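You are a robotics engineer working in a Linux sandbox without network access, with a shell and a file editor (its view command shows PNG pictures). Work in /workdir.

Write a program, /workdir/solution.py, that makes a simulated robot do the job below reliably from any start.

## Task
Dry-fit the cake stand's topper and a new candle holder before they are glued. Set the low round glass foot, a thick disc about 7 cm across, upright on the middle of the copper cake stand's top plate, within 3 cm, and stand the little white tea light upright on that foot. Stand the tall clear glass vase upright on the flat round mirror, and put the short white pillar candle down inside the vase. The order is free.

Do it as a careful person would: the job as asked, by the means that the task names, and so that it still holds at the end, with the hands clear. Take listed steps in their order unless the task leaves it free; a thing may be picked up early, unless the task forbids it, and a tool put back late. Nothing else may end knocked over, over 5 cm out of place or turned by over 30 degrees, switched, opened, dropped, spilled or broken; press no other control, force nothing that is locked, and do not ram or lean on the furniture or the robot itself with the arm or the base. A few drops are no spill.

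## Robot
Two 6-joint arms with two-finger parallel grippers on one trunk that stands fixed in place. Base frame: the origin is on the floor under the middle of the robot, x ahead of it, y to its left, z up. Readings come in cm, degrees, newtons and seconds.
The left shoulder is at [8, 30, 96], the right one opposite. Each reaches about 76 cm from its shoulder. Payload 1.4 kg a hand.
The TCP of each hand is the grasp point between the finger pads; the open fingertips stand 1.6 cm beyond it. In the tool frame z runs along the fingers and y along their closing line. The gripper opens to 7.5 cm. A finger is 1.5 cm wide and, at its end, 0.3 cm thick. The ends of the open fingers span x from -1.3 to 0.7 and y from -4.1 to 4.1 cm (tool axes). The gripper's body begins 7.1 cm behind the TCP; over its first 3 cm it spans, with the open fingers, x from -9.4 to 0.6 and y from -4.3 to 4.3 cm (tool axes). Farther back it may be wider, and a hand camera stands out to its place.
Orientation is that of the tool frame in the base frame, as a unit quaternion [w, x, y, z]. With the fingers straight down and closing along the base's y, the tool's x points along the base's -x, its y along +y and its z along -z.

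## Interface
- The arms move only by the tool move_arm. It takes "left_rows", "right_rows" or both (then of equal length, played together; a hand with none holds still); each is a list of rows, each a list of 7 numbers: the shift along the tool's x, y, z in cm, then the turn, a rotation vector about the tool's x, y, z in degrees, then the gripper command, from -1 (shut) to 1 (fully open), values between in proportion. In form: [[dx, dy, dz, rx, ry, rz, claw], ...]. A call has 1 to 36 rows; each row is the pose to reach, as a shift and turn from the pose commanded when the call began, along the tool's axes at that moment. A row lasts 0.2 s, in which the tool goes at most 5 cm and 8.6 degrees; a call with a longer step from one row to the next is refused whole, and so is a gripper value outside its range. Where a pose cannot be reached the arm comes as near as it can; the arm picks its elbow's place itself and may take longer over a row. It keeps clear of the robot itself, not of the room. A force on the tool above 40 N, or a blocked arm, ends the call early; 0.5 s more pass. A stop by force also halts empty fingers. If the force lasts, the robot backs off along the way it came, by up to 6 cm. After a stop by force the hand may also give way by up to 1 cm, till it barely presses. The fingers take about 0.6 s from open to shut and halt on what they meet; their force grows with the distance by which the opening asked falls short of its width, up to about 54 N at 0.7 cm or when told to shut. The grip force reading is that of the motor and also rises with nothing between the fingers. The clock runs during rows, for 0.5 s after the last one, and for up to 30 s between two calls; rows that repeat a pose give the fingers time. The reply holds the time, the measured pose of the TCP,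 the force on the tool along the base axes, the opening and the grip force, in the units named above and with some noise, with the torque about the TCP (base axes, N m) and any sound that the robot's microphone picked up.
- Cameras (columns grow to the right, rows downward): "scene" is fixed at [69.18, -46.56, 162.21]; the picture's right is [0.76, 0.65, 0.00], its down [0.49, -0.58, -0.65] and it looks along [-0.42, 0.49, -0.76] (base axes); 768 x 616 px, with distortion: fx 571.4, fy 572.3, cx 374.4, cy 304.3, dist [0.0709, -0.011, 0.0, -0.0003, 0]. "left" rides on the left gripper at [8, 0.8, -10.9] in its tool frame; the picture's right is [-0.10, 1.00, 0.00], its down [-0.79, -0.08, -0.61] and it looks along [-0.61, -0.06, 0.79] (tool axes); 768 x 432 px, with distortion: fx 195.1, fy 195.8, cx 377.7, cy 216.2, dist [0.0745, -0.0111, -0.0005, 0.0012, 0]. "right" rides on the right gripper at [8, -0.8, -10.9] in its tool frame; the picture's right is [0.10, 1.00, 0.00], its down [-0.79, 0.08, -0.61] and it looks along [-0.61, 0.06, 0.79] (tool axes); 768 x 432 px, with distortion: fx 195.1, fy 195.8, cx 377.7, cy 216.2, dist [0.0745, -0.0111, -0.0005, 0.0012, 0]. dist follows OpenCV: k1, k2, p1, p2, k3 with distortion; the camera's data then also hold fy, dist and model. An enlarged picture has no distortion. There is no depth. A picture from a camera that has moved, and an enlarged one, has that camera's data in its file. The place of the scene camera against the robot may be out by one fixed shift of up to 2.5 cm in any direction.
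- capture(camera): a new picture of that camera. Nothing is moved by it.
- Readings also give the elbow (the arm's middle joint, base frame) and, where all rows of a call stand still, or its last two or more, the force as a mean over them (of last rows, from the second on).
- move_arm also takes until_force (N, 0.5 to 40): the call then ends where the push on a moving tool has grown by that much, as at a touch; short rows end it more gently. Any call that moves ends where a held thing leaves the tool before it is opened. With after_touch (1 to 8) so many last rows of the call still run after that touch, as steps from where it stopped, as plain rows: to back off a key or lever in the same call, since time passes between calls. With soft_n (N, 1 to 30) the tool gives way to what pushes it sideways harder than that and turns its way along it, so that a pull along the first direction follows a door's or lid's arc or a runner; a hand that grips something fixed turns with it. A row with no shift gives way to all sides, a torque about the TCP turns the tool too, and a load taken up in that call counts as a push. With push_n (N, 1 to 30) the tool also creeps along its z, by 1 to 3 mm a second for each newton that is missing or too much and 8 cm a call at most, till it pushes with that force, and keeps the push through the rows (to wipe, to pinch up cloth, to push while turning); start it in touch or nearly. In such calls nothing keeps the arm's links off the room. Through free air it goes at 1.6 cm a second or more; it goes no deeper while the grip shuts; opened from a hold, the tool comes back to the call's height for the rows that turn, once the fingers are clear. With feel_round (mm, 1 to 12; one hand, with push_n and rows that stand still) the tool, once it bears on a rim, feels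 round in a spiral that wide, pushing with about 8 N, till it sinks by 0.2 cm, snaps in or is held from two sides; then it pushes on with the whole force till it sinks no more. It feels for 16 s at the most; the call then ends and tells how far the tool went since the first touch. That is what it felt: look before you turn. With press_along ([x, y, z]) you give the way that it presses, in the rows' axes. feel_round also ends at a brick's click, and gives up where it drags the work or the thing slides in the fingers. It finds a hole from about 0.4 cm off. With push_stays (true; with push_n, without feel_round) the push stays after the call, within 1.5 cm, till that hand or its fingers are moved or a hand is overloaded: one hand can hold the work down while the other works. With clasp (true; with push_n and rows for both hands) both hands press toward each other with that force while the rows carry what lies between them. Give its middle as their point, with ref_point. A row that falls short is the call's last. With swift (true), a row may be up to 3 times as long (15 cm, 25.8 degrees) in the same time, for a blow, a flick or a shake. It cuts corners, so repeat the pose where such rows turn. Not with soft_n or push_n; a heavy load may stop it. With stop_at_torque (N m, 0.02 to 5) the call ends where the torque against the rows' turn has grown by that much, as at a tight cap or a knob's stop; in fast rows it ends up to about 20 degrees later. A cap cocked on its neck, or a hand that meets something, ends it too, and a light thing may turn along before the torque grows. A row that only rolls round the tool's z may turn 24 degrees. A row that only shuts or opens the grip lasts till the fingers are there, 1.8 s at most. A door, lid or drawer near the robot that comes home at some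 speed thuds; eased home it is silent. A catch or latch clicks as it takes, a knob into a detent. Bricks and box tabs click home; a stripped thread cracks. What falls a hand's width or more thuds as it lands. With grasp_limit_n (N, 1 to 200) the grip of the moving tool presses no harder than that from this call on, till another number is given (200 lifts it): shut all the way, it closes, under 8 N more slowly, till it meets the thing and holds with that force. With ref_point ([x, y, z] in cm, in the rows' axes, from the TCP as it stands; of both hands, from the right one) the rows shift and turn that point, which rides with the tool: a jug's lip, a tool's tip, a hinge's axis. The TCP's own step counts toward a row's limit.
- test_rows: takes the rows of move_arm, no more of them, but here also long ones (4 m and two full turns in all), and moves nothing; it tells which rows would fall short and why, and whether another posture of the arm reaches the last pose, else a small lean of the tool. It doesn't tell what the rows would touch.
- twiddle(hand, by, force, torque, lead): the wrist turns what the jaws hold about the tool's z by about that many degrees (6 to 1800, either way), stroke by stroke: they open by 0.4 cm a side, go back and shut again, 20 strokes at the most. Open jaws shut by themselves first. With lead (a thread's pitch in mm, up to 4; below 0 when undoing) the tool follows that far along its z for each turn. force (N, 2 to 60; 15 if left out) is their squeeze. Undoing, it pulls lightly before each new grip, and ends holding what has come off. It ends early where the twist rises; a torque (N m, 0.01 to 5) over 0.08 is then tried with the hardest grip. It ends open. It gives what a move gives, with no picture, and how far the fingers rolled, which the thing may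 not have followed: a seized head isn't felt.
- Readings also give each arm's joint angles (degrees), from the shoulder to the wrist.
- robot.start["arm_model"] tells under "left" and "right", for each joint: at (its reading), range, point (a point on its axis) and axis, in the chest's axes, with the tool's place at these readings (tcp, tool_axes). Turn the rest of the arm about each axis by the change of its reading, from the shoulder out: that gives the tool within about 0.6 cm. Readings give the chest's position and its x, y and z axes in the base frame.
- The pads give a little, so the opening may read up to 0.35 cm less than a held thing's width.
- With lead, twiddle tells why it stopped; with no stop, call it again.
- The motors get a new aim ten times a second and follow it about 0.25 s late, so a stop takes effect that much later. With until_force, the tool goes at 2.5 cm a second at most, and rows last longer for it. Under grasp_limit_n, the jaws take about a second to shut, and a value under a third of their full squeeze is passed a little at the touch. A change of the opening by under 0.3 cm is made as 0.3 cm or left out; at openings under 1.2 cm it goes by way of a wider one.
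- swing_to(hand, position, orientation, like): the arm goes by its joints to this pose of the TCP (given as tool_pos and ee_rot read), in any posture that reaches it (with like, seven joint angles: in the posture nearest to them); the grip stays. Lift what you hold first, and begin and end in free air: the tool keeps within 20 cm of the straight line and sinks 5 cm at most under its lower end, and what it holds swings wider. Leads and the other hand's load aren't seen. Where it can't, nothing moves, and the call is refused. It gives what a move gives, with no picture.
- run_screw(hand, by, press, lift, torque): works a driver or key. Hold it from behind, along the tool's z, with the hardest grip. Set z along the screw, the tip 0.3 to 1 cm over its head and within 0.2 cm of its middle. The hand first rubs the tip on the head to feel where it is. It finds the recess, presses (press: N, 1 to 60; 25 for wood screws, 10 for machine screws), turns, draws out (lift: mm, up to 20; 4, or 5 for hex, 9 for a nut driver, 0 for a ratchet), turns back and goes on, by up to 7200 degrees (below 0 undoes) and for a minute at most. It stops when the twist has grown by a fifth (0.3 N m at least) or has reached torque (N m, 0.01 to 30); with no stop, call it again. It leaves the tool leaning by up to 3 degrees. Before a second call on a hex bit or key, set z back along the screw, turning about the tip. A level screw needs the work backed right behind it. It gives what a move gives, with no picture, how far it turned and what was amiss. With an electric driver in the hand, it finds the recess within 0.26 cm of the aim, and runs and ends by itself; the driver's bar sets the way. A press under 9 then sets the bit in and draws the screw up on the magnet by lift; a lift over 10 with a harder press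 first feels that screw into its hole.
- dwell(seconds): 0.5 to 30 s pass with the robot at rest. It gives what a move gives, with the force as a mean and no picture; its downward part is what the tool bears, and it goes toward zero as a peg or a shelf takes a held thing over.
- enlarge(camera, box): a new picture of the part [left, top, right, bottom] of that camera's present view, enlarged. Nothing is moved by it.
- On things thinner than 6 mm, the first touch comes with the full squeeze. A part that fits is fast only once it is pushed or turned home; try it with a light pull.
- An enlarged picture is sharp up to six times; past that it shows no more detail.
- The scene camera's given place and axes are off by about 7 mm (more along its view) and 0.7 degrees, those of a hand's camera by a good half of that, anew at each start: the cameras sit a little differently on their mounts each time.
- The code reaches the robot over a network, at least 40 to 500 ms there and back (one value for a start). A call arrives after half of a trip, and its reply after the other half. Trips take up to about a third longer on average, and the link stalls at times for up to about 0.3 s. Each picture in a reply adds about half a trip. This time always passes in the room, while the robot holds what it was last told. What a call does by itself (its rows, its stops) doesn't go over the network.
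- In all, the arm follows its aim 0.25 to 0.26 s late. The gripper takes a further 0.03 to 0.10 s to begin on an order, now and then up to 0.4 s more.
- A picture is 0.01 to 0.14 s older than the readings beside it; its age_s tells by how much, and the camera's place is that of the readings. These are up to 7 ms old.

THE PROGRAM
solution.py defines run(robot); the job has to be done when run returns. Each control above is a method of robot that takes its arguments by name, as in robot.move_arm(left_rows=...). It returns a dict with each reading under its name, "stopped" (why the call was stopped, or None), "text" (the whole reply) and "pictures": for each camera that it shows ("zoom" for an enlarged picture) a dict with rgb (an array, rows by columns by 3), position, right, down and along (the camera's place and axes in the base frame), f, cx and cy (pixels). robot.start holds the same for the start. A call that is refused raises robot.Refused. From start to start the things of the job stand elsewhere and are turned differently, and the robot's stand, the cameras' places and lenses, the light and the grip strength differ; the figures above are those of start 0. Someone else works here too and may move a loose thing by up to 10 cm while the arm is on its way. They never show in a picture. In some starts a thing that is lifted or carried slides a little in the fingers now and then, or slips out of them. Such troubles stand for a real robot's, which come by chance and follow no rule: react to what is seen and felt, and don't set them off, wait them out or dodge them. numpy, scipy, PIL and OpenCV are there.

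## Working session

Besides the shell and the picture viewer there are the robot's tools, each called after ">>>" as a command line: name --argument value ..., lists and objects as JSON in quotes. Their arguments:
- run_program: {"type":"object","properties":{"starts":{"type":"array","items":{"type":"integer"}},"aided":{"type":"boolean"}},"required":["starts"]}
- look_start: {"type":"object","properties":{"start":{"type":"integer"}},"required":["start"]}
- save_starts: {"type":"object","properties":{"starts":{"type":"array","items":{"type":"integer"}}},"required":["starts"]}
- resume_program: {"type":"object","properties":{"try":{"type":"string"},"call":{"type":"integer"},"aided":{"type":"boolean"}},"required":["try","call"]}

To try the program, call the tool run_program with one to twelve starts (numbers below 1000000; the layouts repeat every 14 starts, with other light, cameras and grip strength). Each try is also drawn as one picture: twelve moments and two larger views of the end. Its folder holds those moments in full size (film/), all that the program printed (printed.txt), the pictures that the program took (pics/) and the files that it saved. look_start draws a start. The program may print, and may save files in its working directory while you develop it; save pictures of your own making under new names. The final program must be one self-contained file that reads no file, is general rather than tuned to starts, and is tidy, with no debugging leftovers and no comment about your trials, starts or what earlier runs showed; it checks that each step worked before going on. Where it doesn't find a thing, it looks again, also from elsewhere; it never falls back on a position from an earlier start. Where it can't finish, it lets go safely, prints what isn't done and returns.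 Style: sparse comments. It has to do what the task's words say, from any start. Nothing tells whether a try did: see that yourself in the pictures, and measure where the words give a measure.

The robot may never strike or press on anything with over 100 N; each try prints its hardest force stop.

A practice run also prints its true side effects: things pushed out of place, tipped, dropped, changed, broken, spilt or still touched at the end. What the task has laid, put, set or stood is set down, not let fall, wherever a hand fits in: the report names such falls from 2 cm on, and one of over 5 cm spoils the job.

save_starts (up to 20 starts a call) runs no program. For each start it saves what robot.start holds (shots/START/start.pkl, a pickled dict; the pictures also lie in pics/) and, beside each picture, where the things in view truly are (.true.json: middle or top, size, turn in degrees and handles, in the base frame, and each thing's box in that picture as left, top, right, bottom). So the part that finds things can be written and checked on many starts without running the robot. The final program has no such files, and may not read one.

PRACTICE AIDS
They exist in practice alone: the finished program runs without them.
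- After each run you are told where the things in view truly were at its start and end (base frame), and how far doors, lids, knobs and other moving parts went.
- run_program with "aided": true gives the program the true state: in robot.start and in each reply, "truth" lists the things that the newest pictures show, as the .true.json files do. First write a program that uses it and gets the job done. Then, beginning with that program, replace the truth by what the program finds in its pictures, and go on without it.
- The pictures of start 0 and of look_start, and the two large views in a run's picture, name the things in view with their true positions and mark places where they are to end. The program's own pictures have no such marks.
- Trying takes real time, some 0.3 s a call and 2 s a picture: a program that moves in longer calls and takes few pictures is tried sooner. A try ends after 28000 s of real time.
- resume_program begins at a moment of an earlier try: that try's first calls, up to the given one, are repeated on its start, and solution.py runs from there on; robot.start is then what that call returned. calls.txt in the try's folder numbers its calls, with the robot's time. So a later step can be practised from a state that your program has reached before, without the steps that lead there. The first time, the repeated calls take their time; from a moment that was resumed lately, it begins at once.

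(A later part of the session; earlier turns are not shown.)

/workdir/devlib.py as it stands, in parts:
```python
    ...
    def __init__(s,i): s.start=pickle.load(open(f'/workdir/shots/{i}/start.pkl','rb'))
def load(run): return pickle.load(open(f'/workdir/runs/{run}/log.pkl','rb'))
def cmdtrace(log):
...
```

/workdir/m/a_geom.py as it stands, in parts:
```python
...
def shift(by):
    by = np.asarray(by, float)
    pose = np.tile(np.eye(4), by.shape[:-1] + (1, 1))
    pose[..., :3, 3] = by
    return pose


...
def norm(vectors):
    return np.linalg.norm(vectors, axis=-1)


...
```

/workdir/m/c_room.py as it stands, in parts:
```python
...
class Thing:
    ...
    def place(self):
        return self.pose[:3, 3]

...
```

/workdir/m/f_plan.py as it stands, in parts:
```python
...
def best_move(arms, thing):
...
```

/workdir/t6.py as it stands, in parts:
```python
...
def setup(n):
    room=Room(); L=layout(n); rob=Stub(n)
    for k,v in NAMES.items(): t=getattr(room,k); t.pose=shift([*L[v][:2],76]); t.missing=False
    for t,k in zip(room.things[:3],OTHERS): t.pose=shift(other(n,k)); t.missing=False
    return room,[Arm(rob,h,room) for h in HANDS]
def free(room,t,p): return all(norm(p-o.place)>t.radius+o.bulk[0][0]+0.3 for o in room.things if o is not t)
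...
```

```bash
cd /workdir && cat > t8.py <<'E'
from t6 import *
rng=np.random.default_rng(0)
for name in ('foot','light','candle','vase'):
  out=[]
  for n in range(14):
    room,arms=setup(n); t=getattr(room,name); p0=t.place.copy()
    if t is room.foot or t is room.light: room.vase.pose=shift(room.mirror.top); room.candle.pose=shift(room.vase.top)
    if t is room.light: room.foot.pose=shift(room.stand.top)
    if t is room.candle: room.vase.pose=shift(room.mirror.top)
    c0=best_move(arms,t).cost; bad=k=0
    while k<20:
        a=rng.uniform(0,6.283); p=p0+rng.uniform(5,10)*np.array([np.cos(a),np.sin(a),0])
        if free(room,t,p): k+=1; t.pose=shift(p); bad+=best_move(arms,t).cost==np.inf
    out.append(f'{n}:({p0[0]:.0f},{p0[1]:.0f}) {c0:.0f} {5*bad}%')
  print(name,' | '.join(out))
E
time python3 t8.py
cat > /tmp/a.py <<'E'
from devlib import *
import glob
for run in sorted(glob.glob('runs/0*')):
    try: log,_=pickle.load(open(run+'/log.pkl','rb'))
    except Exception as e: continue
    last={}; out=[]; gw=False
    for i,(n,k,r) in enumerate(log):
        if 'left_grip_force' in r: gw=max(r['left_grip_force'],r['right_grip_force'])>3
        for x in r.get('truth',[]):
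            p=x.get('centre')
            if p is None: continue
            if x['name'] in last and np.linalg.norm(np.subtract(p,last[x['name']][0]))>2 and not gw and not last[x['name']][1] and abs(p[2]-last[x['name']][0][2])<.5: out.append((i,x['name'],last[x['name']][0],p))
            last[x['name']]=(p,gw)
    if len(log)>100: print(run,len(log),out)
E
PYTHONPATH=. python3 /tmp/a.py
```

```text
foot 0:(56,14) 3 15% | 1:(55,14) 5 45% | 2:(54,7) 1 10% | 3:(53,13) 11 25% | 4:(46,5) 6 15% | 5:(59,10) 11 55% | 6:(50,9) 12 30% | 7:(63,19) 10 70% | 8:(60,12) 11 80% | 9:(54,12) 2 25% | 10:(64,11) 8 20% | 11:(52,10) 2 30% | 12:(52,10) 6 25% | 13:(59,10) 11 55%
light 0:(35,2) 3 40% | 1:(36,2) 5 45% | 2:(29,-4) 1 0% | 3:(35,1) 2 40% | 4:(33,-2) 6 5% | 5:(35,-8) 2 0% | 6:(32,-4) 2 0% | 7:(33,-2) 0 0% | 8:(32,-7) 0 0% | 9:(32,-4) 4 0% | 10:(32,-4) 4 0% | 11:(32,-4) 4 0% | 12:(37,2) 6 30% | 13:(38,-0) 4 10%
candle 0:(60,-3) 1 0% | 1:(63,-7) 1 0% | 2:(64,-8) 1 0% | 3:(59,2) 1 0% | 4:(53,-4) 0 0% | 5:(62,0) 2 0% | 6:(64,12) 1 0% | 7:(70,0) 5 20% | 8:(62,-1) 2 0% | 9:(51,2) 0 0% | 10:(54,5) 1 5% | 11:(55,-1) 1 0% | 12:(59,2) 1 0% | 13:(66,3) 4 10%
vase 0:(51,-29) 0 0% | 1:(52,-15) 0 0% | 2:(47,-24) 0 0% | 3:(53,-27) 0 0% | 4:(50,-29) 0 0% | 5:(59,-24) 0 0% | 6:(51,-27) 0 0% | 7:(53,-19) 0 0% | 8:(63,-26) 1 0% | 9:(52,-30) 0 0% | 10:(54,-30) 0 0% | 11:(49,-30) 0 0% | 12:(50,-27) 0 0% | 13:(56,-23) 0 0%
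runs/012_start0 107 [(21, 'gem', [66.7, 1.1, 76.7], [70.2, -1.9, 76.7]), (21, 'gem', [70.2, -1.9, 76.7], [70.0, 4.4, 76.7]), (22, 'gem', [70.0, 4.4, 76.7], [66.7, 1.1, 76.7]), (22, 'gem', [66.7, 1.1, 76.7], [70.2, -1.9, 76.7]), (22, 'gem', [70.2, -1.9, 76.7], [70.0, 4.4, 76.7]), (23, 'gem', [70.0, 4.4, 76.7], [66.7, 1.1, 76.7]), (23, 'gem', [66.7, 1.1, 76.7], [70.2, -1.9, 76.7]), (23, 'gem', [70.2, -1.9, 76.7], [70.0, 4.4, 76.7]), (24, 'gem', [70.0, 4.4, 76.7], [66.7, 1.1, 76.7]), (24, 'gem', [66.7, 1.1, 76.7], [70.2, -1.9, 76.7]), (24, 'gem', [70.2, -1.9, 76.7], [70.0, 4.4, 76.7]), (25, 'gem', [70.0, 4.4, 76.7], [66.7, 1.1, 76.7]), (25, 'gem', [66.7, 1.1, 76.7], [70.2, -1.9, 76.7]), (25, 'gem', [70.2, -1.9, 76.7], [70.0, 4.4, 76.7]), (26, 'gem', [70.0, 4.4, 76.7], [66.7, 1.1, 76.7]), (26, 'gem', [66.7, 1.1, 76.7], [70.2, -1.9, 76.7]), (26, 'gem', [70.2, -1.9, 76.7], [70.0, 4.4, 76.7]), (27, 'gem', [70.0, 4.4, 76.7], [66.7, 1.1, 76.7]), (27, 'gem', [66.7, 1.1, 76.7], [70.2, -1.9, 76.7]), (27, 'gem', [70.2, -1.9, 76.7], [70.0, 4.4, 76.7]), (27, 'gem', [70.0, 4.4, 76.7], [73.5, -5.3, 76.7]), (28, 'gem', [73.5, -5.3, 76.7], [66.7, 1.1, 76.7]), (28, 'gem', [66.7, 1.1, 76.7], [70.2, -1.9, 76.7]), (28, 'gem', [70.2, -1.9, 76.7], [70.0, 4.4, 76.7]), (28, 'gem', [70.0, 4.4, 76.7], [73.5, -5.3, 76.7]), (29, 'gem', [73.5, -5.3, 76.7], [66.7, 1.1, 76.7]), (29, 'gem', [66.7, 1.1, 76.7], [70.2, -1.9, 76.7]), (29, 'gem', [70.2, -1.9, 76.7], [70.0, 4.4, 76.7]), (29, 'gem', [70.0, 4.4, 76.7], [73.5, -5.3, 76.7]), (30, 'gem', [73.5, -5.3, 76.7], [66.7, 1.1, 76.7]), (30, 'gem', [66.7, 1.1, 76.7], [70.2, -1.9, 76.7]), (30, 'gem', [70.2, -1.9, 76.7], [70.0, 4.4, 76.7]), (30, 'gem', [70.0, 4.4, 76.7], [73.5, -5.3, 76.7]), (31, 'gem', [73.5, -5.3, 76.7], [66.7, 1.1, 76.7]), (31, 'gem', [66.7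, 1.1, 76.7], [70.2, -1.9, 76.7]), (31, 'gem', [70.2, -1.9, 76.7], [70.0, 4.4, 76.7]), (31, 'gem', [70.0, 4.4, 76.7], [73.5, -5.3, 76.7]), (32, 'gem', [73.5, -5.3, 76.7], [66.7, 1.1, 76.7]), (32, 'gem', [66.7, 1.1, 76.7], [70.2, -1.9, 76.7]), (32, 'gem', [70.2, -1.9, 76.7], [70.0, 4.4, 76.7]), (32, 'gem', [70.0, 4.4, 76.7], [73.5, -5.3, 76.7]), (45, 'gem', [73.5, -5.3, 76.7], [66.7, 1.1, 76.7]), (65, 'gem', [66.7, 1.1, 76.7], [70.2, -1.9, 76.7]), (65, 'gem', [70.2, -1.9, 76.7], [73.5, -5.3, 76.7]), (65, 'gem', [73.5, -5.3, 76.7], [66.7, 1.1, 76.7]), (65, 'glue stick', [76.5, -10.6, 76.4], [79.1, -12.5, 76.4]), (66, 'glue stick', [79.1, -12.5, 76.4], [76.5, -10.6, 76.4]), (66, 'gem', [66.7, 1.1, 76.7], [70.2, -1.9, 76.7]), (66, 'gem', [70.2, -1.9, 76.7], [73.5, -5.3, 76.7]), (66, 'gem', [73.5, -5.3, 76.7], [66.7, 1.1, 76.7]), (66, 'glue stick', [76.5, -10.6, 76.4], [79.1, -12.5, 76.4]), (66, 'glue stick', [79.1, -12.5, 76.4], [80.6, -14.2, 76.4]), (67, 'glue stick', [80.6, -14.2, 76.4], [76.5, -10.6, 76.4]), (67, 'gem', [66.7, 1.1, 76.7], [70.2, -1.9, 76.7]), (67, 'gem', [70.2, -1.9, 76.7], [73.5, -5.3, 76.7]), (67, 'gem', [73.5, -5.3, 76.7], [66.7, 1.1, 76.7]), (67, 'glue stick', [76.5, -10.6, 76.4], [79.1, -12.5, 76.4]), (67, 'glue stick', [79.1, -12.5, 76.4], [80.6, -14.2, 76.4]), (68, 'glue stick', [80.6, -14.2, 76.4], [76.5, -10.6, 76.4]), (68, 'gem', [66.7, 1.1, 76.7], [70.2, -1.9, 76.7]), (68, 'gem', [70.2, -1.9, 76.7], [73.5, -5.3, 76.7]), (68, 'gem', [73.5, -5.3, 76.7], [66.7, 1.1, 76.7]), (68, 'glue stick', [76.5, -10.6, 76.4], [79.1, -12.5, 76.4]), (68, 'glue stick', [79.1, -12.5, 76.4], [80.6, -14.2, 76.4]), (71, 'gem', [66.7, 1.1, 76.7], [70.2, -1.9, 76.7]), (71, 'gem', [70.2, -1.9, 76.7], [70.0, 4.4, 76.7]), (71, 'gem', [70.0, 4.4, 76.7], [73.5, -5.3, 76.7]),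 (71, 'gem', [73.5, -5.3, 76.7], [73.7, 1.4, 76.7]), (72, 'gem', [73.7, 1.4, 76.7], [66.7, 1.1, 76.7]), (72, 'gem', [66.7, 1.1, 76.7], [70.2, -1.9, 76.7]), (72, 'gem', [70.2, -1.9, 76.7], [70.0, 4.4, 76.7]), (72, 'gem', [70.0, 4.4, 76.7], [73.5, -5.3, 76.7]), (72, 'gem', [73.5, -5.3, 76.7], [73.7, 1.4, 76.7]), (73, 'gem', [73.7, 1.4, 76.7], [66.7, 1.1, 76.7]), (73, 'gem', [66.7, 1.1, 76.7], [70.2, -1.9, 76.7]), (73, 'gem', [70.2, -1.9, 76.7], [70.0, 4.4, 76.7]), (73, 'gem', [70.0, 4.4, 76.7], [73.5, -5.3, 76.7]), (73, 'gem', [73.5, -5.3, 76.7], [73.7, 1.4, 76.7]), (74, 'gem', [73.7, 1.4, 76.7], [66.7, 1.1, 76.7]), (74, 'gem', [66.7, 1.1, 76.7], [70.2, -1.9, 76.7]), (74, 'gem', [70.2, -1.9, 76.7], [70.0, 4.4, 76.7]), (74, 'gem', [70.0, 4.4, 76.7], [73.5, -5.3, 76.7]), (74, 'gem', [73.5, -5.3, 76.7], [73.7, 1.4, 76.7]), (75, 'gem', [73.7, 1.4, 76.7], [66.7, 1.1, 76.7]), (75, 'gem', [66.7, 1.1, 76.7], [70.2, -1.9, 76.7]), (75, 'gem', [70.2, -1.9, 76.7], [70.0, 4.4, 76.7]), (75, 'gem', [70.0, 4.4, 76.7], [73.5, -5.3, 76.7]), (75, 'gem', [73.5, -5.3, 76.7], [73.7, 1.4, 76.7]), (76, 'gem', [73.7, 1.4, 76.7], [66.7, 1.1, 76.7]), (76, 'gem', [66.7, 1.1, 76.7], [70.2, -1.9, 76.7]), (76, 'gem', [70.2, -1.9, 76.7], [70.0, 4.4, 76.7]), (76, 'gem', [70.0, 4.4, 76.7], [73.5, -5.3, 76.7]), (76, 'gem', [73.5, -5.3, 76.7], [73.7, 1.4, 76.7]), (77, 'gem', [73.7, 1.4, 76.7], [66.7, 1.1, 76.7]), (77, 'gem', [66.7, 1.1, 76.7], [70.2, -1.9, 76.7]), (77, 'gem', [70.2, -1.9, 76.7], [70.0, 4.4, 76.7]), (77, 'gem', [70.0, 4.4, 76.7], [73.5, -5.3, 76.7]), (77, 'gem', [73.5, -5.3, 76.7], [73.7, 1.4, 76.7]), (80, 'gem', [73.7, 1.4, 76.7], [66.7, 1.1, 76.7]), (80, 'gem', [66.7, 1.1, 76.7], [70.2, -1.9, 76.7]), (80, 'gem', [70.2, -1.9, 76.7], [70.0, 4.4, 76.7]), (80, 'gem', [70.0, 4.4, 76.7], [73.5, -5.3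, 76.7]), (80, 'gem', [73.5, -5.3, 76.7], [73.7, 1.4, 76.7]), (80, 'gem', [73.7, 1.4, 76.7], [76.4, -2.1, 76.7]), (80, 'glue stick', [80.6, -14.2, 76.4], [76.5, -10.6, 76.4]), (81, 'gem', [76.4, -2.1, 76.7], [66.7, 1.1, 76.7]), (81, 'gem', [66.7, 1.1, 76.7], [70.2, -1.9, 76.7]), (81, 'gem', [70.2, -1.9, 76.7], [70.0, 4.4, 76.7]), (81, 'gem', [70.0, 4.4, 76.7], [73.5, -5.3, 76.7]), (81, 'gem', [73.5, -5.3, 76.7], [73.7, 1.4, 76.7]), (81, 'gem', [73.7, 1.4, 76.7], [76.4, -2.1, 76.7]), (82, 'gem', [76.4, -2.1, 76.7], [66.7, 1.1, 76.7]), (82, 'gem', [66.7, 1.1, 76.7], [70.2, -1.9, 76.7]), (82, 'gem', [70.2, -1.9, 76.7], [70.0, 4.4, 76.7]), (82, 'gem', [70.0, 4.4, 76.7], [73.5, -5.3, 76.7]), (82, 'gem', [73.5, -5.3, 76.7], [73.7, 1.4, 76.7]), (82, 'gem', [73.7, 1.4, 76.7], [76.4, -2.1, 76.7]), (83, 'gem', [76.4, -2.1, 76.7], [66.7, 1.1, 76.7]), (83, 'gem', [66.7, 1.1, 76.7], [70.2, -1.9, 76.7]), (83, 'gem', [70.2, -1.9, 76.7], [70.0, 4.4, 76.7]), (83, 'gem', [70.0, 4.4, 76.7], [73.5, -5.3, 76.7]), (83, 'gem', [73.5, -5.3, 76.7], [73.7, 1.4, 76.7]), (83, 'gem', [73.7, 1.4, 76.7], [76.4, -2.1, 76.7]), (84, 'gem', [76.4, -2.1, 76.7], [66.7, 1.1, 76.7]), (84, 'gem', [66.7, 1.1, 76.7], [70.2, -1.9, 76.7]), (84, 'gem', [70.2, -1.9, 76.7], [70.0, 4.4, 76.7]), (84, 'gem', [70.0, 4.4, 76.7], [73.5, -5.3, 76.7]), (84, 'gem', [73.5, -5.3, 76.7], [73.7, 1.4, 76.7]), (84, 'gem', [73.7, 1.4, 76.7], [76.4, -2.1, 76.7]), (85, 'gem', [76.4, -2.1, 76.7], [66.7, 1.1, 76.7]), (85, 'gem', [66.7, 1.1, 76.7], [70.2, -1.9, 76.7]), (85, 'gem', [70.2, -1.9, 76.7], [70.0, 4.4, 76.7]), (85, 'gem', [70.0, 4.4, 76.7], [73.5, -5.3, 76.7]), (85, 'gem', [73.5, -5.3, 76.7], [73.7, 1.4, 76.7]), (85, 'gem', [73.7, 1.4, 76.7], [76.4, -2.1, 76.7]), (86, 'gem', [76.4, -2.1, 76.7], [66.7, 1.1, 76.7]), (86, 'gem', [66.7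, 1.1, 76.7], [70.2, -1.9, 76.7]), (86, 'gem', [70.2, -1.9, 76.7], [70.0, 4.4, 76.7]), (86, 'gem', [70.0, 4.4, 76.7], [73.5, -5.3, 76.7]), (86, 'gem', [73.5, -5.3, 76.7], [73.7, 1.4, 76.7]), (86, 'gem', [73.7, 1.4, 76.7], [76.4, -2.1, 76.7]), (89, 'gem', [76.4, -2.1, 76.7], [66.7, 1.1, 76.7]), (89, 'gem', [66.7, 1.1, 76.7], [70.0, 4.4, 76.7]), (89, 'gem', [70.0, 4.4, 76.7], [70.2, -1.9, 76.7]), (89, 'gem', [70.2, -1.9, 76.7], [73.7, 1.4, 76.7]), (90, 'gem', [73.7, 1.4, 76.7], [66.7, 1.1, 76.7]), (90, 'gem', [66.7, 1.1, 76.7], [70.0, 4.4, 76.7]), (90, 'gem', [70.0, 4.4, 76.7], [70.2, -1.9, 76.7]), (90, 'gem', [70.2, -1.9, 76.7], [73.7, 1.4, 76.7]), (91, 'gem', [73.7, 1.4, 76.7], [66.7, 1.1, 76.7]), (91, 'gem', [66.7, 1.1, 76.7], [70.0, 4.4, 76.7]), (91, 'gem', [70.0, 4.4, 76.7], [70.2, -1.9, 76.7]), (91, 'gem', [70.2, -1.9, 76.7], [73.7, 1.4, 76.7]), (92, 'gem', [73.7, 1.4, 76.7], [66.7, 1.1, 76.7]), (92, 'gem', [66.7, 1.1, 76.7], [70.0, 4.4, 76.7]), (92, 'gem', [70.0, 4.4, 76.7], [70.2, -1.9, 76.7]), (92, 'gem', [70.2, -1.9, 76.7], [73.7, 1.4, 76.7]), (93, 'gem', [73.7, 1.4, 76.7], [66.7, 1.1, 76.7]), (93, 'gem', [66.7, 1.1, 76.7], [70.0, 4.4, 76.7]), (93, 'gem', [70.0, 4.4, 76.7], [70.2, -1.9, 76.7]), (93, 'gem', [70.2, -1.9, 76.7], [73.7, 1.4, 76.7]), (94, 'gem', [73.7, 1.4, 76.7], [66.7, 1.1, 76.7]), (94, 'gem', [66.7, 1.1, 76.7], [70.0, 4.4, 76.7]), (94, 'gem', [70.0, 4.4, 76.7], [70.2, -1.9, 76.7]), (95, 'gem', [70.2, -1.9, 76.7], [66.7, 1.1, 76.7]), (95, 'gem', [66.7, 1.1, 76.7], [70.0, 4.4, 76.7]), (95, 'gem', [70.0, 4.4, 76.7], [70.2, -1.9, 76.7]), (96, 'gem', [70.2, -1.9, 76.7], [66.7, 1.1, 76.7]), (96, 'gem', [66.7, 1.1, 76.7], [70.0, 4.4, 76.7]), (96, 'gem', [70.0, 4.4, 76.7], [70.2, -1.9, 76.7]), (97, 'gem', [70.2, -1.9, 76.7], [66.7, 1.1, 76.7]), (97, 'gem',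 [66.7, 1.1, 76.7], [70.0, 4.4, 76.7]), (97, 'gem', [70.0, 4.4, 76.7], [70.2, -1.9, 76.7]), (98, 'gem', [70.2, -1.9, 76.7], [66.7, 1.1, 76.7]), (98, 'gem', [66.7, 1.1, 76.7], [70.0, 4.4, 76.7]), (98, 'gem', [70.0, 4.4, 76.7], [70.2, -1.9, 76.7]), (99, 'gem', [70.2, -1.9, 76.7], [66.7, 1.1, 76.7]), (99, 'gem', [66.7, 1.1, 76.7], [70.0, 4.4, 76.7]), (99, 'gem', [70.0, 4.4, 76.7], [70.2, -1.9, 76.7])]
runs/012_start1 112 [(23, 'gem', [66.7, 1.1, 76.7], [70.2, -1.9, 76.7]), (23, 'gem', [70.2, -1.9, 76.7], [70.0, 4.4, 76.7]), (24, 'gem', [70.0, 4.4, 76.7], [66.7, 1.1, 76.7]), (24, 'gem', [66.7, 1.1, 76.7], [70.2, -1.9, 76.7]), (24, 'gem', [70.2, -1.9, 76.7], [70.0, 4.4, 76.7]), (25, 'gem', [70.0, 4.4, 76.7], [66.7, 1.1, 76.7]), (25, 'gem', [66.7, 1.1, 76.7], [70.2, -1.9, 76.7]), (25, 'gem', [70.2, -1.9, 76.7], [70.0, 4.4, 76.7]), (26, 'gem', [70.0, 4.4, 76.7], [66.7, 1.1, 76.7]), (26, 'gem', [66.7, 1.1, 76.7], [70.2, -1.9, 76.7]), (26, 'gem', [70.2, -1.9, 76.7], [70.0, 4.4, 76.7]), (27, 'gem', [70.0, 4.4, 76.7], [66.7, 1.1, 76.7]), (27, 'gem', [66.7, 1.1, 76.7], [70.2, -1.9, 76.7]), (27, 'gem', [70.2, -1.9, 76.7], [70.0, 4.4, 76.7]), (28, 'gem', [70.0, 4.4, 76.7], [66.7, 1.1, 76.7]), (28, 'gem', [66.7, 1.1, 76.7], [70.2, -1.9, 76.7]), (28, 'gem', [70.2, -1.9, 76.7], [70.0, 4.4, 76.7]), (29, 'gem', [70.0, 4.4, 76.7], [66.7, 1.1, 76.7]), (29, 'gem', [66.7, 1.1, 76.7], [70.2, -1.9, 76.7]), (29, 'gem', [70.2, -1.9, 76.7], [70.0, 4.4, 76.7]), (29, 'gem', [70.0, 4.4, 76.7], [73.5, -5.3, 76.7]), (30, 'gem', [73.5, -5.3, 76.7], [66.7, 1.1, 76.7]), (30, 'gem', [66.7, 1.1, 76.7], [70.2, -1.9, 76.7]), (30, 'gem', [70.2, -1.9, 76.7], [70.0, 4.4, 76.7]), (30, 'gem', [70.0, 4.4, 76.7], [73.5, -5.3, 76.7]), (31, 'gem', [73.5, -5.3, 76.7], [66.7, 1.1, 76.7]), (31, 'gem', [66.7, 1.1, 76.7], [70.2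, -1.9, 76.7]), (31, 'gem', [70.2, -1.9, 76.7], [70.0, 4.4, 76.7]), (31, 'gem', [70.0, 4.4, 76.7], [73.5, -5.3, 76.7]), (32, 'gem', [73.5, -5.3, 76.7], [66.7, 1.1, 76.7]), (32, 'gem', [66.7, 1.1, 76.7], [70.2, -1.9, 76.7]), (32, 'gem', [70.2, -1.9, 76.7], [70.0, 4.4, 76.7]), (32, 'gem', [70.0, 4.4, 76.7], [73.5, -5.3, 76.7]), (33, 'gem', [73.5, -5.3, 76.7], [66.7, 1.1, 76.7]), (33, 'gem', [66.7, 1.1, 76.7], [70.2, -1.9, 76.7]), (33, 'gem', [70.2, -1.9, 76.7], [70.0, 4.4, 76.7]), (33, 'gem', [70.0, 4.4, 76.7], [73.5, -5.3, 76.7]), (34, 'gem', [73.5, -5.3, 76.7], [66.7, 1.1, 76.7]), (34, 'gem', [66.7, 1.1, 76.7], [70.2, -1.9, 76.7]), (34, 'gem', [70.2, -1.9, 76.7], [70.0, 4.4, 76.7]), (34, 'gem', [70.0, 4.4, 76.7], [73.5, -5.3, 76.7]), (35, 'gem', [73.5, -5.3, 76.7], [66.7, 1.1, 76.7]), (69, 'gem', [66.7, 1.1, 76.7], [70.2, -1.9, 76.7]), (69, 'gem', [70.2, -1.9, 76.7], [73.5, -5.3, 76.7]), (69, 'gem', [73.5, -5.3, 76.7], [70.0, 4.4, 76.7]), (69, 'gem', [70.0, 4.4, 76.7], [73.7, 1.4, 76.7]), (70, 'gem', [73.7, 1.4, 76.7], [66.7, 1.1, 76.7]), (70, 'gem', [66.7, 1.1, 76.7], [70.2, -1.9, 76.7]), (70, 'gem', [70.2, -1.9, 76.7], [73.5, -5.3, 76.7]), (70, 'gem', [73.5, -5.3, 76.7], [70.0, 4.4, 76.7]), (70, 'gem', [70.0, 4.4, 76.7], [73.7, 1.4, 76.7]), (71, 'gem', [73.7, 1.4, 76.7], [66.7, 1.1, 76.7]), (71, 'gem', [66.7, 1.1, 76.7], [70.2, -1.9, 76.7]), (71, 'gem', [70.2, -1.9, 76.7], [73.5, -5.3, 76.7]), (71, 'gem', [73.5, -5.3, 76.7], [70.0, 4.4, 76.7]), (71, 'gem', [70.0, 4.4, 76.7], [73.7, 1.4, 76.7]), (72, 'gem', [73.7, 1.4, 76.7], [66.7, 1.1, 76.7]), (72, 'gem', [66.7, 1.1, 76.7], [70.2, -1.9, 76.7]), (72, 'gem', [70.2, -1.9, 76.7], [73.5, -5.3, 76.7]), (72, 'gem', [73.5, -5.3, 76.7], [70.0, 4.4, 76.7]), (72, 'gem', [70.0, 4.4, 76.7], [73.7, 1.4, 76.7]), (73, 'gem', [73.7, 1.4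, 76.7], [66.7, 1.1, 76.7]), (73, 'gem', [66.7, 1.1, 76.7], [70.2, -1.9, 76.7]), (73, 'gem', [70.2, -1.9, 76.7], [73.5, -5.3, 76.7]), (73, 'gem', [73.5, -5.3, 76.7], [70.0, 4.4, 76.7]), (73, 'gem', [70.0, 4.4, 76.7], [73.7, 1.4, 76.7]), (76, 'gem', [73.7, 1.4, 76.7], [66.7, 1.1, 76.7]), (76, 'gem', [66.7, 1.1, 76.7], [70.2, -1.9, 76.7]), (76, 'gem', [70.2, -1.9, 76.7], [70.0, 4.4, 76.7]), (76, 'gem', [70.0, 4.4, 76.7], [73.5, -5.3, 76.7]), (76, 'gem', [73.5, -5.3, 76.7], [73.7, 1.4, 76.7]), (77, 'gem', [73.7, 1.4, 76.7], [66.7, 1.1, 76.7]), (77, 'gem', [66.7, 1.1, 76.7], [70.2, -1.9, 76.7]), (77, 'gem', [70.2, -1.9, 76.7], [70.0, 4.4, 76.7]), (77, 'gem', [70.0, 4.4, 76.7], [73.5, -5.3, 76.7]), (77, 'gem', [73.5, -5.3, 76.7], [73.7, 1.4, 76.7]), (78, 'gem', [73.7, 1.4, 76.7], [66.7, 1.1, 76.7]), (78, 'gem', [66.7, 1.1, 76.7], [70.2, -1.9, 76.7]), (78, 'gem', [70.2, -1.9, 76.7], [70.0, 4.4, 76.7]), (78, 'gem', [70.0, 4.4, 76.7], [73.5, -5.3, 76.7]), (78, 'gem', [73.5, -5.3, 76.7], [73.7, 1.4, 76.7]), (79, 'gem', [73.7, 1.4, 76.7], [66.7, 1.1, 76.7]), (79, 'gem', [66.7, 1.1, 76.7], [70.2, -1.9, 76.7]), (79, 'gem', [70.2, -1.9, 76.7], [70.0, 4.4, 76.7]), (79, 'gem', [70.0, 4.4, 76.7], [73.5, -5.3, 76.7]), (79, 'gem', [73.5, -5.3, 76.7], [73.7, 1.4, 76.7]), (80, 'gem', [73.7, 1.4, 76.7], [66.7, 1.1, 76.7]), (80, 'gem', [66.7, 1.1, 76.7], [70.2, -1.9, 76.7]), (80, 'gem', [70.2, -1.9, 76.7], [70.0, 4.4, 76.7]), (80, 'gem', [70.0, 4.4, 76.7], [73.5, -5.3, 76.7]), (80, 'gem', [73.5, -5.3, 76.7], [73.7, 1.4, 76.7]), (81, 'gem', [73.7, 1.4, 76.7], [66.7, 1.1, 76.7]), (81, 'gem', [66.7, 1.1, 76.7], [70.2, -1.9, 76.7]), (81, 'gem', [70.2, -1.9, 76.7], [70.0, 4.4, 76.7]), (81, 'gem', [70.0, 4.4, 76.7], [73.5, -5.3, 76.7]), (81, 'gem', [73.5, -5.3, 76.7], [73.7, 1.4, 76.7]), (82, 'gem',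 [73.7, 1.4, 76.7], [66.7, 1.1, 76.7]), (82, 'gem', [66.7, 1.1, 76.7], [70.2, -1.9, 76.7]), (82, 'gem', [70.2, -1.9, 76.7], [70.0, 4.4, 76.7]), (82, 'gem', [70.0, 4.4, 76.7], [73.5, -5.3, 76.7]), (82, 'gem', [73.5, -5.3, 76.7], [73.7, 1.4, 76.7]), (83, 'gem', [73.7, 1.4, 76.7], [66.7, 1.1, 76.7]), (83, 'gem', [66.7, 1.1, 76.7], [70.2, -1.9, 76.7]), (83, 'gem', [70.2, -1.9, 76.7], [70.0, 4.4, 76.7]), (83, 'gem', [70.0, 4.4, 76.7], [73.5, -5.3, 76.7]), (83, 'gem', [73.5, -5.3, 76.7], [73.7, 1.4, 76.7]), (84, 'gem', [73.7, 1.4, 76.7], [66.7, 1.1, 76.7]), (84, 'gem', [66.7, 1.1, 76.7], [70.2, -1.9, 76.7]), (84, 'gem', [70.2, -1.9, 76.7], [73.5, -5.3, 76.7]), (84, 'gem', [73.5, -5.3, 76.7], [70.0, 4.4, 76.7]), (84, 'gem', [70.0, 4.4, 76.7], [73.7, 1.4, 76.7]), (84, 'gem', [73.7, 1.4, 76.7], [76.4, -2.1, 76.7]), (84, 'glue stick', [76.5, -10.6, 76.4], [79.1, -12.5, 76.4]), (85, 'gem', [76.4, -2.1, 76.7], [66.7, 1.1, 76.7]), (85, 'gem', [66.7, 1.1, 76.7], [70.2, -1.9, 76.7]), (85, 'gem', [70.2, -1.9, 76.7], [73.5, -5.3, 76.7]), (85, 'gem', [73.5, -5.3, 76.7], [70.0, 4.4, 76.7]), (85, 'gem', [70.0, 4.4, 76.7], [73.7, 1.4, 76.7]), (85, 'gem', [73.7, 1.4, 76.7], [76.4, -2.1, 76.7]), (85, 'glue stick', [79.1, -12.5, 76.4], [76.5, -10.6, 76.4]), (85, 'glue stick', [76.5, -10.6, 76.4], [79.1, -12.5, 76.4]), (86, 'gem', [76.4, -2.1, 76.7], [66.7, 1.1, 76.7]), (86, 'gem', [66.7, 1.1, 76.7], [70.2, -1.9, 76.7]), (86, 'gem', [70.2, -1.9, 76.7], [73.5, -5.3, 76.7]), (86, 'gem', [73.5, -5.3, 76.7], [70.0, 4.4, 76.7]), (86, 'gem', [70.0, 4.4, 76.7], [73.7, 1.4, 76.7]), (86, 'gem', [73.7, 1.4, 76.7], [76.4, -2.1, 76.7]), (86, 'glue stick', [79.1, -12.5, 76.4], [76.5, -10.6, 76.4]), (86, 'glue stick', [76.5, -10.6, 76.4], [79.1, -12.5, 76.4]), (87, 'gem', [76.4, -2.1, 76.7], [66.7, 1.1, 76.7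]), (87, 'gem', [66.7, 1.1, 76.7], [70.2, -1.9, 76.7]), (87, 'gem', [70.2, -1.9, 76.7], [73.5, -5.3, 76.7]), (87, 'gem', [73.5, -5.3, 76.7], [70.0, 4.4, 76.7]), (87, 'gem', [70.0, 4.4, 76.7], [73.7, 1.4, 76.7]), (87, 'gem', [73.7, 1.4, 76.7], [76.4, -2.1, 76.7]), (87, 'glue stick', [79.1, -12.5, 76.4], [76.5, -10.6, 76.4]), (87, 'glue stick', [76.5, -10.6, 76.4], [79.1, -12.5, 76.4]), (88, 'gem', [76.4, -2.1, 76.7], [66.7, 1.1, 76.7]), (88, 'gem', [66.7, 1.1, 76.7], [70.2, -1.9, 76.7]), (88, 'gem', [70.2, -1.9, 76.7], [73.5, -5.3, 76.7]), (88, 'gem', [73.5, -5.3, 76.7], [70.0, 4.4, 76.7]), (88, 'gem', [70.0, 4.4, 76.7], [73.7, 1.4, 76.7]), (88, 'gem', [73.7, 1.4, 76.7], [76.4, -2.1, 76.7]), (88, 'glue stick', [79.1, -12.5, 76.4], [76.5, -10.6, 76.4]), (88, 'glue stick', [76.5, -10.6, 76.4], [79.1, -12.5, 76.4]), (89, 'gem', [76.4, -2.1, 76.7], [66.7, 1.1, 76.7]), (89, 'gem', [66.7, 1.1, 76.7], [70.2, -1.9, 76.7]), (89, 'gem', [70.2, -1.9, 76.7], [73.5, -5.3, 76.7]), (89, 'gem', [73.5, -5.3, 76.7], [70.0, 4.4, 76.7]), (89, 'gem', [70.0, 4.4, 76.7], [73.7, 1.4, 76.7]), (89, 'gem', [73.7, 1.4, 76.7], [76.4, -2.1, 76.7]), (89, 'glue stick', [79.1, -12.5, 76.4], [76.5, -10.6, 76.4]), (89, 'glue stick', [76.5, -10.6, 76.4], [79.1, -12.5, 76.4]), (90, 'gem', [76.4, -2.1, 76.7], [66.7, 1.1, 76.7]), (90, 'gem', [66.7, 1.1, 76.7], [70.2, -1.9, 76.7]), (90, 'gem', [70.2, -1.9, 76.7], [73.5, -5.3, 76.7]), (90, 'gem', [73.5, -5.3, 76.7], [70.0, 4.4, 76.7]), (90, 'gem', [70.0, 4.4, 76.7], [73.7, 1.4, 76.7]), (90, 'gem', [73.7, 1.4, 76.7], [76.4, -2.1, 76.7]), (90, 'glue stick', [79.1, -12.5, 76.4], [76.5, -10.6, 76.4]), (90, 'glue stick', [76.5, -10.6, 76.4], [79.1, -12.5, 76.4]), (91, 'gem', [76.4, -2.1, 76.7], [66.7, 1.1, 76.7]), (91, 'gem', [66.7, 1.1, 76.7], [70.2, -1.9, 76.7]), (91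, 'gem', [70.2, -1.9, 76.7], [73.5, -5.3, 76.7]), (91, 'gem', [73.5, -5.3, 76.7], [70.0, 4.4, 76.7]), (91, 'gem', [70.0, 4.4, 76.7], [73.7, 1.4, 76.7]), (91, 'gem', [73.7, 1.4, 76.7], [76.4, -2.1, 76.7]), (91, 'glue stick', [79.1, -12.5, 76.4], [76.5, -10.6, 76.4]), (91, 'glue stick', [76.5, -10.6, 76.4], [79.1, -12.5, 76.4]), (92, 'gem', [76.4, -2.1, 76.7], [66.7, 1.1, 76.7]), (92, 'gem', [66.7, 1.1, 76.7], [70.0, 4.4, 76.7]), (92, 'gem', [70.0, 4.4, 76.7], [70.2, -1.9, 76.7]), (92, 'gem', [70.2, -1.9, 76.7], [73.7, 1.4, 76.7]), (93, 'gem', [73.7, 1.4, 76.7], [66.7, 1.1, 76.7]), (93, 'gem', [66.7, 1.1, 76.7], [70.0, 4.4, 76.7]), (93, 'gem', [70.0, 4.4, 76.7], [70.2, -1.9, 76.7]), (93, 'gem', [70.2, -1.9, 76.7], [73.7, 1.4, 76.7]), (94, 'gem', [73.7, 1.4, 76.7], [66.7, 1.1, 76.7]), (94, 'gem', [66.7, 1.1, 76.7], [70.0, 4.4, 76.7]), (94, 'gem', [70.0, 4.4, 76.7], [70.2, -1.9, 76.7]), (94, 'gem', [70.2, -1.9, 76.7], [73.7, 1.4, 76.7]), (95, 'gem', [73.7, 1.4, 76.7], [66.7, 1.1, 76.7]), (95, 'gem', [66.7, 1.1, 76.7], [70.0, 4.4, 76.7]), (95, 'gem', [70.0, 4.4, 76.7], [70.2, -1.9, 76.7]), (95, 'gem', [70.2, -1.9, 76.7], [73.7, 1.4, 76.7]), (96, 'gem', [73.7, 1.4, 76.7], [66.7, 1.1, 76.7]), (96, 'gem', [66.7, 1.1, 76.7], [70.0, 4.4, 76.7]), (96, 'gem', [70.0, 4.4, 76.7], [70.2, -1.9, 76.7]), (96, 'gem', [70.2, -1.9, 76.7], [73.7, 1.4, 76.7]), (97, 'gem', [73.7, 1.4, 76.7], [66.7, 1.1, 76.7]), (97, 'gem', [66.7, 1.1, 76.7], [70.0, 4.4, 76.7]), (97, 'gem', [70.0, 4.4, 76.7], [70.2, -1.9, 76.7]), (97, 'gem', [70.2, -1.9, 76.7], [73.7, 1.4, 76.7]), (98, 'gem', [73.7, 1.4, 76.7], [66.7, 1.1, 76.7]), (98, 'gem', [66.7, 1.1, 76.7], [70.0, 4.4, 76.7]), (98, 'gem', [70.0, 4.4, 76.7], [70.2, -1.9, 76.7]), (98, 'gem', [70.2, -1.9, 76.7], [73.7, 1.4, 76.7]), (101, 'tea light', [36.2, 2.5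, 77.8], [29.5, 7.0, 77.8]), (101, 'gem', [73.7, 1.4, 76.7], [66.7, 1.1, 76.7]), (101, 'gem', [66.7, 1.1, 76.7], [70.0, 4.4, 76.7]), (101, 'gem', [70.0, 4.4, 76.7], [70.2, -1.9, 76.7]), (101, 'gem', [70.2, -1.9, 76.7], [73.7, 1.4, 76.7]), (102, 'gem', [73.7, 1.4, 76.7], [66.7, 1.1, 76.7]), (102, 'gem', [66.7, 1.1, 76.7], [70.0, 4.4, 76.7]), (102, 'gem', [70.0, 4.4, 76.7], [70.2, -1.9, 76.7]), (102, 'gem', [70.2, -1.9, 76.7], [73.7, 1.4, 76.7]), (103, 'gem', [73.7, 1.4, 76.7], [66.7, 1.1, 76.7]), (103, 'gem', [66.7, 1.1, 76.7], [70.0, 4.4, 76.7]), (103, 'gem', [70.0, 4.4, 76.7], [70.2, -1.9, 76.7]), (103, 'gem', [70.2, -1.9, 76.7], [73.7, 1.4, 76.7]), (104, 'gem', [73.7, 1.4, 76.7], [66.7, 1.1, 76.7]), (104, 'gem', [66.7, 1.1, 76.7], [70.0, 4.4, 76.7]), (104, 'gem', [70.0, 4.4, 76.7], [70.2, -1.9, 76.7]), (104, 'gem', [70.2, -1.9, 76.7], [73.7, 1.4, 76.7]), (105, 'gem', [73.7, 1.4, 76.7], [66.7, 1.1, 76.7]), (105, 'gem', [66.7, 1.1, 76.7], [70.0, 4.4, 76.7]), (105, 'gem', [70.0, 4.4, 76.7], [70.2, -1.9, 76.7]), (105, 'gem', [70.2, -1.9, 76.7], [73.7, 1.4, 76.7])]
< truncated lines 7-32 >
....4], [82.6, -16.1, 76.4]), (118, 'glue stick', [82.6, -16.1, 76.4], [84.2, -17.7, 76.4]), (118, 'glue stick', [84.2, -17.7, 76.4], [85.6, -19.5, 76.4]), (118, 'gem', [70.2, -2.4, 76.7], [77.0, -8.8, 76.7]), (118, 'glue stick', [85.6, -19.5, 76.4], [87.1, -21.0, 76.4]), (118, 'gem', [77.0, -8.8, 76.7], [73.7, -5.4, 76.7]), (118, 'gem', [73.7, -5.4, 76.7], [70.2, -2.4, 76.7]), (119, 'glue stick', [87.1, -21.0, 76.4], [80.0, -14.1, 76.4]), (119, 'glue stick', [80.0, -14.1, 76.4], [82.6, -16.1, 76.4]), (119, 'glue stick', [82.6, -16.1, 76.4], [84.2, -17.7, 76.4]), (119, 'glue stick', [84.2, -17.7, 76.4], [85.6, -19.5, 76.4]), (119, 'gem', [70.2, -2.4, 76.7], [77.0, -8.8, 76.7]), (119, 'glue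 stick', [85.6, -19.5, 76.4], [87.1, -21.0, 76.4]), (119, 'gem', [77.0, -8.8, 76.7], [73.7, -5.4, 76.7]), (119, 'gem', [73.7, -5.4, 76.7], [70.2, -2.4, 76.7]), (140, 'gem', [70.2, -2.4, 76.7], [73.7, -5.4, 76.7]), (140, 'gem', [73.7, -5.4, 76.7], [77.0, -8.8, 76.7]), (140, 'gem', [77.0, -8.8, 76.7], [73.6, 0.9, 76.7]), (140, 'gem', [73.6, 0.9, 76.7], [77.3, -2.1, 76.7]), (141, 'gem', [77.3, -2.1, 76.7], [70.2, -2.4, 76.7]), (141, 'gem', [70.2, -2.4, 76.7], [73.7, -5.4, 76.7]), (141, 'gem', [73.7, -5.4, 76.7], [77.0, -8.8, 76.7]), (141, 'gem', [77.0, -8.8, 76.7], [73.6, 0.9, 76.7]), (141, 'gem', [73.6, 0.9, 76.7], [77.3, -2.1, 76.7]), (142, 'gem', [77.3, -2.1, 76.7], [70.2, -2.4, 76.7]), (142, 'gem', [70.2, -2.4, 76.7], [73.7, -5.4, 76.7]), (142, 'gem', [73.7, -5.4, 76.7], [77.0, -8.8, 76.7]), (142, 'gem', [77.0, -8.8, 76.7], [73.6, 0.9, 76.7]), (142, 'gem', [73.6, 0.9, 76.7], [77.3, -2.1, 76.7]), (143, 'gem', [77.3, -2.1, 76.7], [70.2, -2.4, 76.7]), (143, 'gem', [70.2, -2.4, 76.7], [73.7, -5.4, 76.7]), (143, 'gem', [73.7, -5.4, 76.7], [77.0, -8.8, 76.7]), (143, 'gem', [77.0, -8.8, 76.7], [73.6, 0.9, 76.7]), (143, 'gem', [73.6, 0.9, 76.7], [77.3, -2.1, 76.7]), (144, 'gem', [77.3, -2.1, 76.7], [70.2, -2.4, 76.7]), (144, 'gem', [70.2, -2.4, 76.7], [73.7, -5.4, 76.7]), (144, 'gem', [73.7, -5.4, 76.7], [77.0, -8.8, 76.7]), (144, 'gem', [77.0, -8.8, 76.7], [73.6, 0.9, 76.7]), (144, 'gem', [73.6, 0.9, 76.7], [77.3, -2.1, 76.7]), (145, 'gem', [77.3, -2.1, 76.7], [70.2, -2.4, 76.7]), (145, 'gem', [70.2, -2.4, 76.7], [73.7, -5.4, 76.7]), (145, 'gem', [73.7, -5.4, 76.7], [77.0, -8.8, 76.7]), (145, 'gem', [77.0, -8.8, 76.7], [73.6, 0.9, 76.7]), (145, 'gem', [73.6, 0.9, 76.7], [77.3, -2.1, 76.7]), (149, 'gem', [77.3, -2.1, 76.7], [70.2, -2.4, 76.7]), (149, 'gem', [70.2, -2.4, 76.7],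 [73.6, 0.9, 76.7]), (149, 'gem', [73.6, 0.9, 76.7], [73.7, -5.4, 76.7]), (149, 'gem', [73.7, -5.4, 76.7], [77.3, -2.1, 76.7]), (149, 'gem', [77.3, -2.1, 76.7], [77.0, -8.8, 76.7]), (149, 'gem', [77.0, -8.8, 76.7], [80.0, -5.7, 76.7]), (150, 'gem', [80.0, -5.7, 76.7], [70.2, -2.4, 76.7]), (150, 'gem', [70.2, -2.4, 76.7], [73.6, 0.9, 76.7]), (150, 'gem', [73.6, 0.9, 76.7], [73.7, -5.4, 76.7]), (150, 'gem', [73.7, -5.4, 76.7], [77.3, -2.1, 76.7]), (150, 'gem', [77.3, -2.1, 76.7], [77.0, -8.8, 76.7]), (150, 'gem', [77.0, -8.8, 76.7], [80.0, -5.7, 76.7]), (151, 'gem', [80.0, -5.7, 76.7], [70.2, -2.4, 76.7]), (151, 'gem', [70.2, -2.4, 76.7], [73.6, 0.9, 76.7]), (151, 'gem', [73.6, 0.9, 76.7], [73.7, -5.4, 76.7]), (151, 'gem', [73.7, -5.4, 76.7], [77.3, -2.1, 76.7]), (151, 'gem', [77.3, -2.1, 76.7], [77.0, -8.8, 76.7]), (151, 'gem', [77.0, -8.8, 76.7], [80.0, -5.7, 76.7]), (152, 'gem', [80.0, -5.7, 76.7], [70.2, -2.4, 76.7]), (152, 'gem', [70.2, -2.4, 76.7], [73.6, 0.9, 76.7]), (152, 'gem', [73.6, 0.9, 76.7], [73.7, -5.4, 76.7]), (152, 'gem', [73.7, -5.4, 76.7], [77.3, -2.1, 76.7]), (152, 'gem', [77.3, -2.1, 76.7], [77.0, -8.8, 76.7]), (152, 'gem', [77.0, -8.8, 76.7], [80.0, -5.7, 76.7]), (153, 'gem', [80.0, -5.7, 76.7], [70.2, -2.4, 76.7]), (153, 'gem', [70.2, -2.4, 76.7], [73.6, 0.9, 76.7]), (153, 'gem', [73.6, 0.9, 76.7], [73.7, -5.4, 76.7]), (153, 'gem', [73.7, -5.4, 76.7], [77.3, -2.1, 76.7]), (153, 'gem', [77.3, -2.1, 76.7], [77.0, -8.8, 76.7]), (153, 'gem', [77.0, -8.8, 76.7], [80.0, -5.7, 76.7]), (154, 'gem', [80.0, -5.7, 76.7], [70.2, -2.4, 76.7]), (154, 'gem', [70.2, -2.4, 76.7], [73.6, 0.9, 76.7]), (154, 'gem', [73.6, 0.9, 76.7], [73.7, -5.4, 76.7]), (154, 'gem', [73.7, -5.4, 76.7], [77.3, -2.1, 76.7]), (154, 'gem', [77.3, -2.1, 76.7], [77.0, -8.8, 76.7]), (154, 'gem',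 [77.0, -8.8, 76.7], [80.0, -5.7, 76.7]), (155, 'gem', [80.0, -5.7, 76.7], [70.2, -2.4, 76.7]), (155, 'gem', [70.2, -2.4, 76.7], [73.6, 0.9, 76.7]), (155, 'gem', [73.6, 0.9, 76.7], [73.7, -5.4, 76.7]), (155, 'gem', [73.7, -5.4, 76.7], [77.3, -2.1, 76.7]), (155, 'gem', [77.3, -2.1, 76.7], [77.0, -8.8, 76.7]), (155, 'gem', [77.0, -8.8, 76.7], [80.0, -5.7, 76.7]), (156, 'gem', [80.0, -5.7, 76.7], [70.2, -2.4, 76.7]), (156, 'gem', [70.2, -2.4, 76.7], [73.6, 0.9, 76.7]), (156, 'gem', [73.6, 0.9, 76.7], [73.7, -5.4, 76.7]), (156, 'gem', [73.7, -5.4, 76.7], [77.3, -2.1, 76.7]), (156, 'gem', [77.3, -2.1, 76.7], [77.0, -8.8, 76.7]), (156, 'gem', [77.0, -8.8, 76.7], [80.0, -5.7, 76.7]), (157, 'gem', [80.0, -5.7, 76.7], [70.2, -2.4, 76.7]), (157, 'gem', [70.2, -2.4, 76.7], [73.6, 0.9, 76.7]), (157, 'gem', [73.6, 0.9, 76.7], [73.7, -5.4, 76.7]), (157, 'gem', [73.7, -5.4, 76.7], [77.3, -2.1, 76.7]), (157, 'gem', [77.3, -2.1, 76.7], [77.0, -8.8, 76.7]), (157, 'gem', [77.0, -8.8, 76.7], [80.0, -5.7, 76.7]), (158, 'gem', [80.0, -5.7, 76.7], [70.2, -2.4, 76.7]), (158, 'gem', [70.2, -2.4, 76.7], [73.6, 0.9, 76.7]), (158, 'gem', [73.6, 0.9, 76.7], [73.7, -5.4, 76.7]), (158, 'gem', [73.7, -5.4, 76.7], [77.3, -2.1, 76.7]), (158, 'gem', [77.3, -2.1, 76.7], [77.0, -8.8, 76.7]), (158, 'gem', [77.0, -8.8, 76.7], [80.0, -5.7, 76.7]), (159, 'gem', [80.0, -5.7, 76.7], [70.2, -2.4, 76.7]), (159, 'gem', [70.2, -2.4, 76.7], [73.6, 0.9, 76.7]), (159, 'gem', [73.6, 0.9, 76.7], [73.7, -5.4, 76.7]), (159, 'gem', [73.7, -5.4, 76.7], [77.3, -2.1, 76.7]), (159, 'gem', [77.3, -2.1, 76.7], [77.0, -8.8, 76.7]), (159, 'gem', [77.0, -8.8, 76.7], [80.0, -5.7, 76.7]), (174, 'gem', [70.2, -2.4, 76.7], [73.7, -5.4, 76.7]), (174, 'gem', [73.7, -5.4, 76.7], [73.6, 0.9, 76.7]), (174, 'gem', [73.6, 0.9, 76.7], [77.0, -8.8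, 76.7]), (174, 'gem', [77.0, -8.8, 76.7], [77.3, -2.1, 76.7]), (175, 'gem', [77.3, -2.1, 76.7], [70.2, -2.4, 76.7]), (175, 'gem', [70.2, -2.4, 76.7], [73.7, -5.4, 76.7]), (175, 'gem', [73.7, -5.4, 76.7], [73.6, 0.9, 76.7]), (175, 'gem', [73.6, 0.9, 76.7], [77.0, -8.8, 76.7]), (175, 'gem', [77.0, -8.8, 76.7], [77.3, -2.1, 76.7]), (176, 'gem', [77.3, -2.1, 76.7], [70.2, -2.4, 76.7]), (176, 'gem', [70.2, -2.4, 76.7], [73.7, -5.4, 76.7]), (176, 'gem', [73.7, -5.4, 76.7], [73.6, 0.9, 76.7]), (176, 'gem', [73.6, 0.9, 76.7], [77.0, -8.8, 76.7]), (176, 'gem', [77.0, -8.8, 76.7], [77.3, -2.1, 76.7]), (177, 'gem', [77.3, -2.1, 76.7], [70.2, -2.4, 76.7]), (177, 'gem', [70.2, -2.4, 76.7], [73.7, -5.4, 76.7]), (177, 'gem', [73.7, -5.4, 76.7], [73.6, 0.9, 76.7]), (177, 'gem', [73.6, 0.9, 76.7], [77.0, -8.8, 76.7]), (177, 'gem', [77.0, -8.8, 76.7], [77.3, -2.1, 76.7]), (178, 'gem', [77.3, -2.1, 76.7], [70.2, -2.4, 76.7]), (178, 'gem', [70.2, -2.4, 76.7], [73.7, -5.4, 76.7]), (178, 'gem', [73.7, -5.4, 76.7], [73.6, 0.9, 76.7]), (178, 'gem', [73.6, 0.9, 76.7], [77.0, -8.8, 76.7]), (178, 'gem', [77.0, -8.8, 76.7], [77.3, -2.1, 76.7]), (179, 'gem', [77.3, -2.1, 76.7], [70.2, -2.4, 76.7]), (179, 'gem', [70.2, -2.4, 76.7], [73.7, -5.4, 76.7]), (179, 'gem', [73.7, -5.4, 76.7], [73.6, 0.9, 76.7]), (179, 'gem', [73.6, 0.9, 76.7], [77.0, -8.8, 76.7]), (179, 'gem', [77.0, -8.8, 76.7], [77.3, -2.1, 76.7]), (180, 'gem', [77.3, -2.1, 76.7], [70.2, -2.4, 76.7]), (180, 'gem', [70.2, -2.4, 76.7], [73.7, -5.4, 76.7]), (180, 'gem', [73.7, -5.4, 76.7], [73.6, 0.9, 76.7]), (180, 'gem', [73.6, 0.9, 76.7], [77.0, -8.8, 76.7]), (180, 'gem', [77.0, -8.8, 76.7], [77.3, -2.1, 76.7]), (181, 'gem', [77.3, -2.1, 76.7], [70.2, -2.4, 76.7]), (181, 'gem', [70.2, -2.4, 76.7], [73.7, -5.4, 76.7]), (181, 'gem', [73.7, -5.4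, 76.7], [73.6, 0.9, 76.7]), (181, 'gem', [73.6, 0.9, 76.7], [77.0, -8.8, 76.7]), (181, 'gem', [77.0, -8.8, 76.7], [77.3, -2.1, 76.7])]
real	0m25.484s
user	0m25.531s
sys	0m0.119s
```

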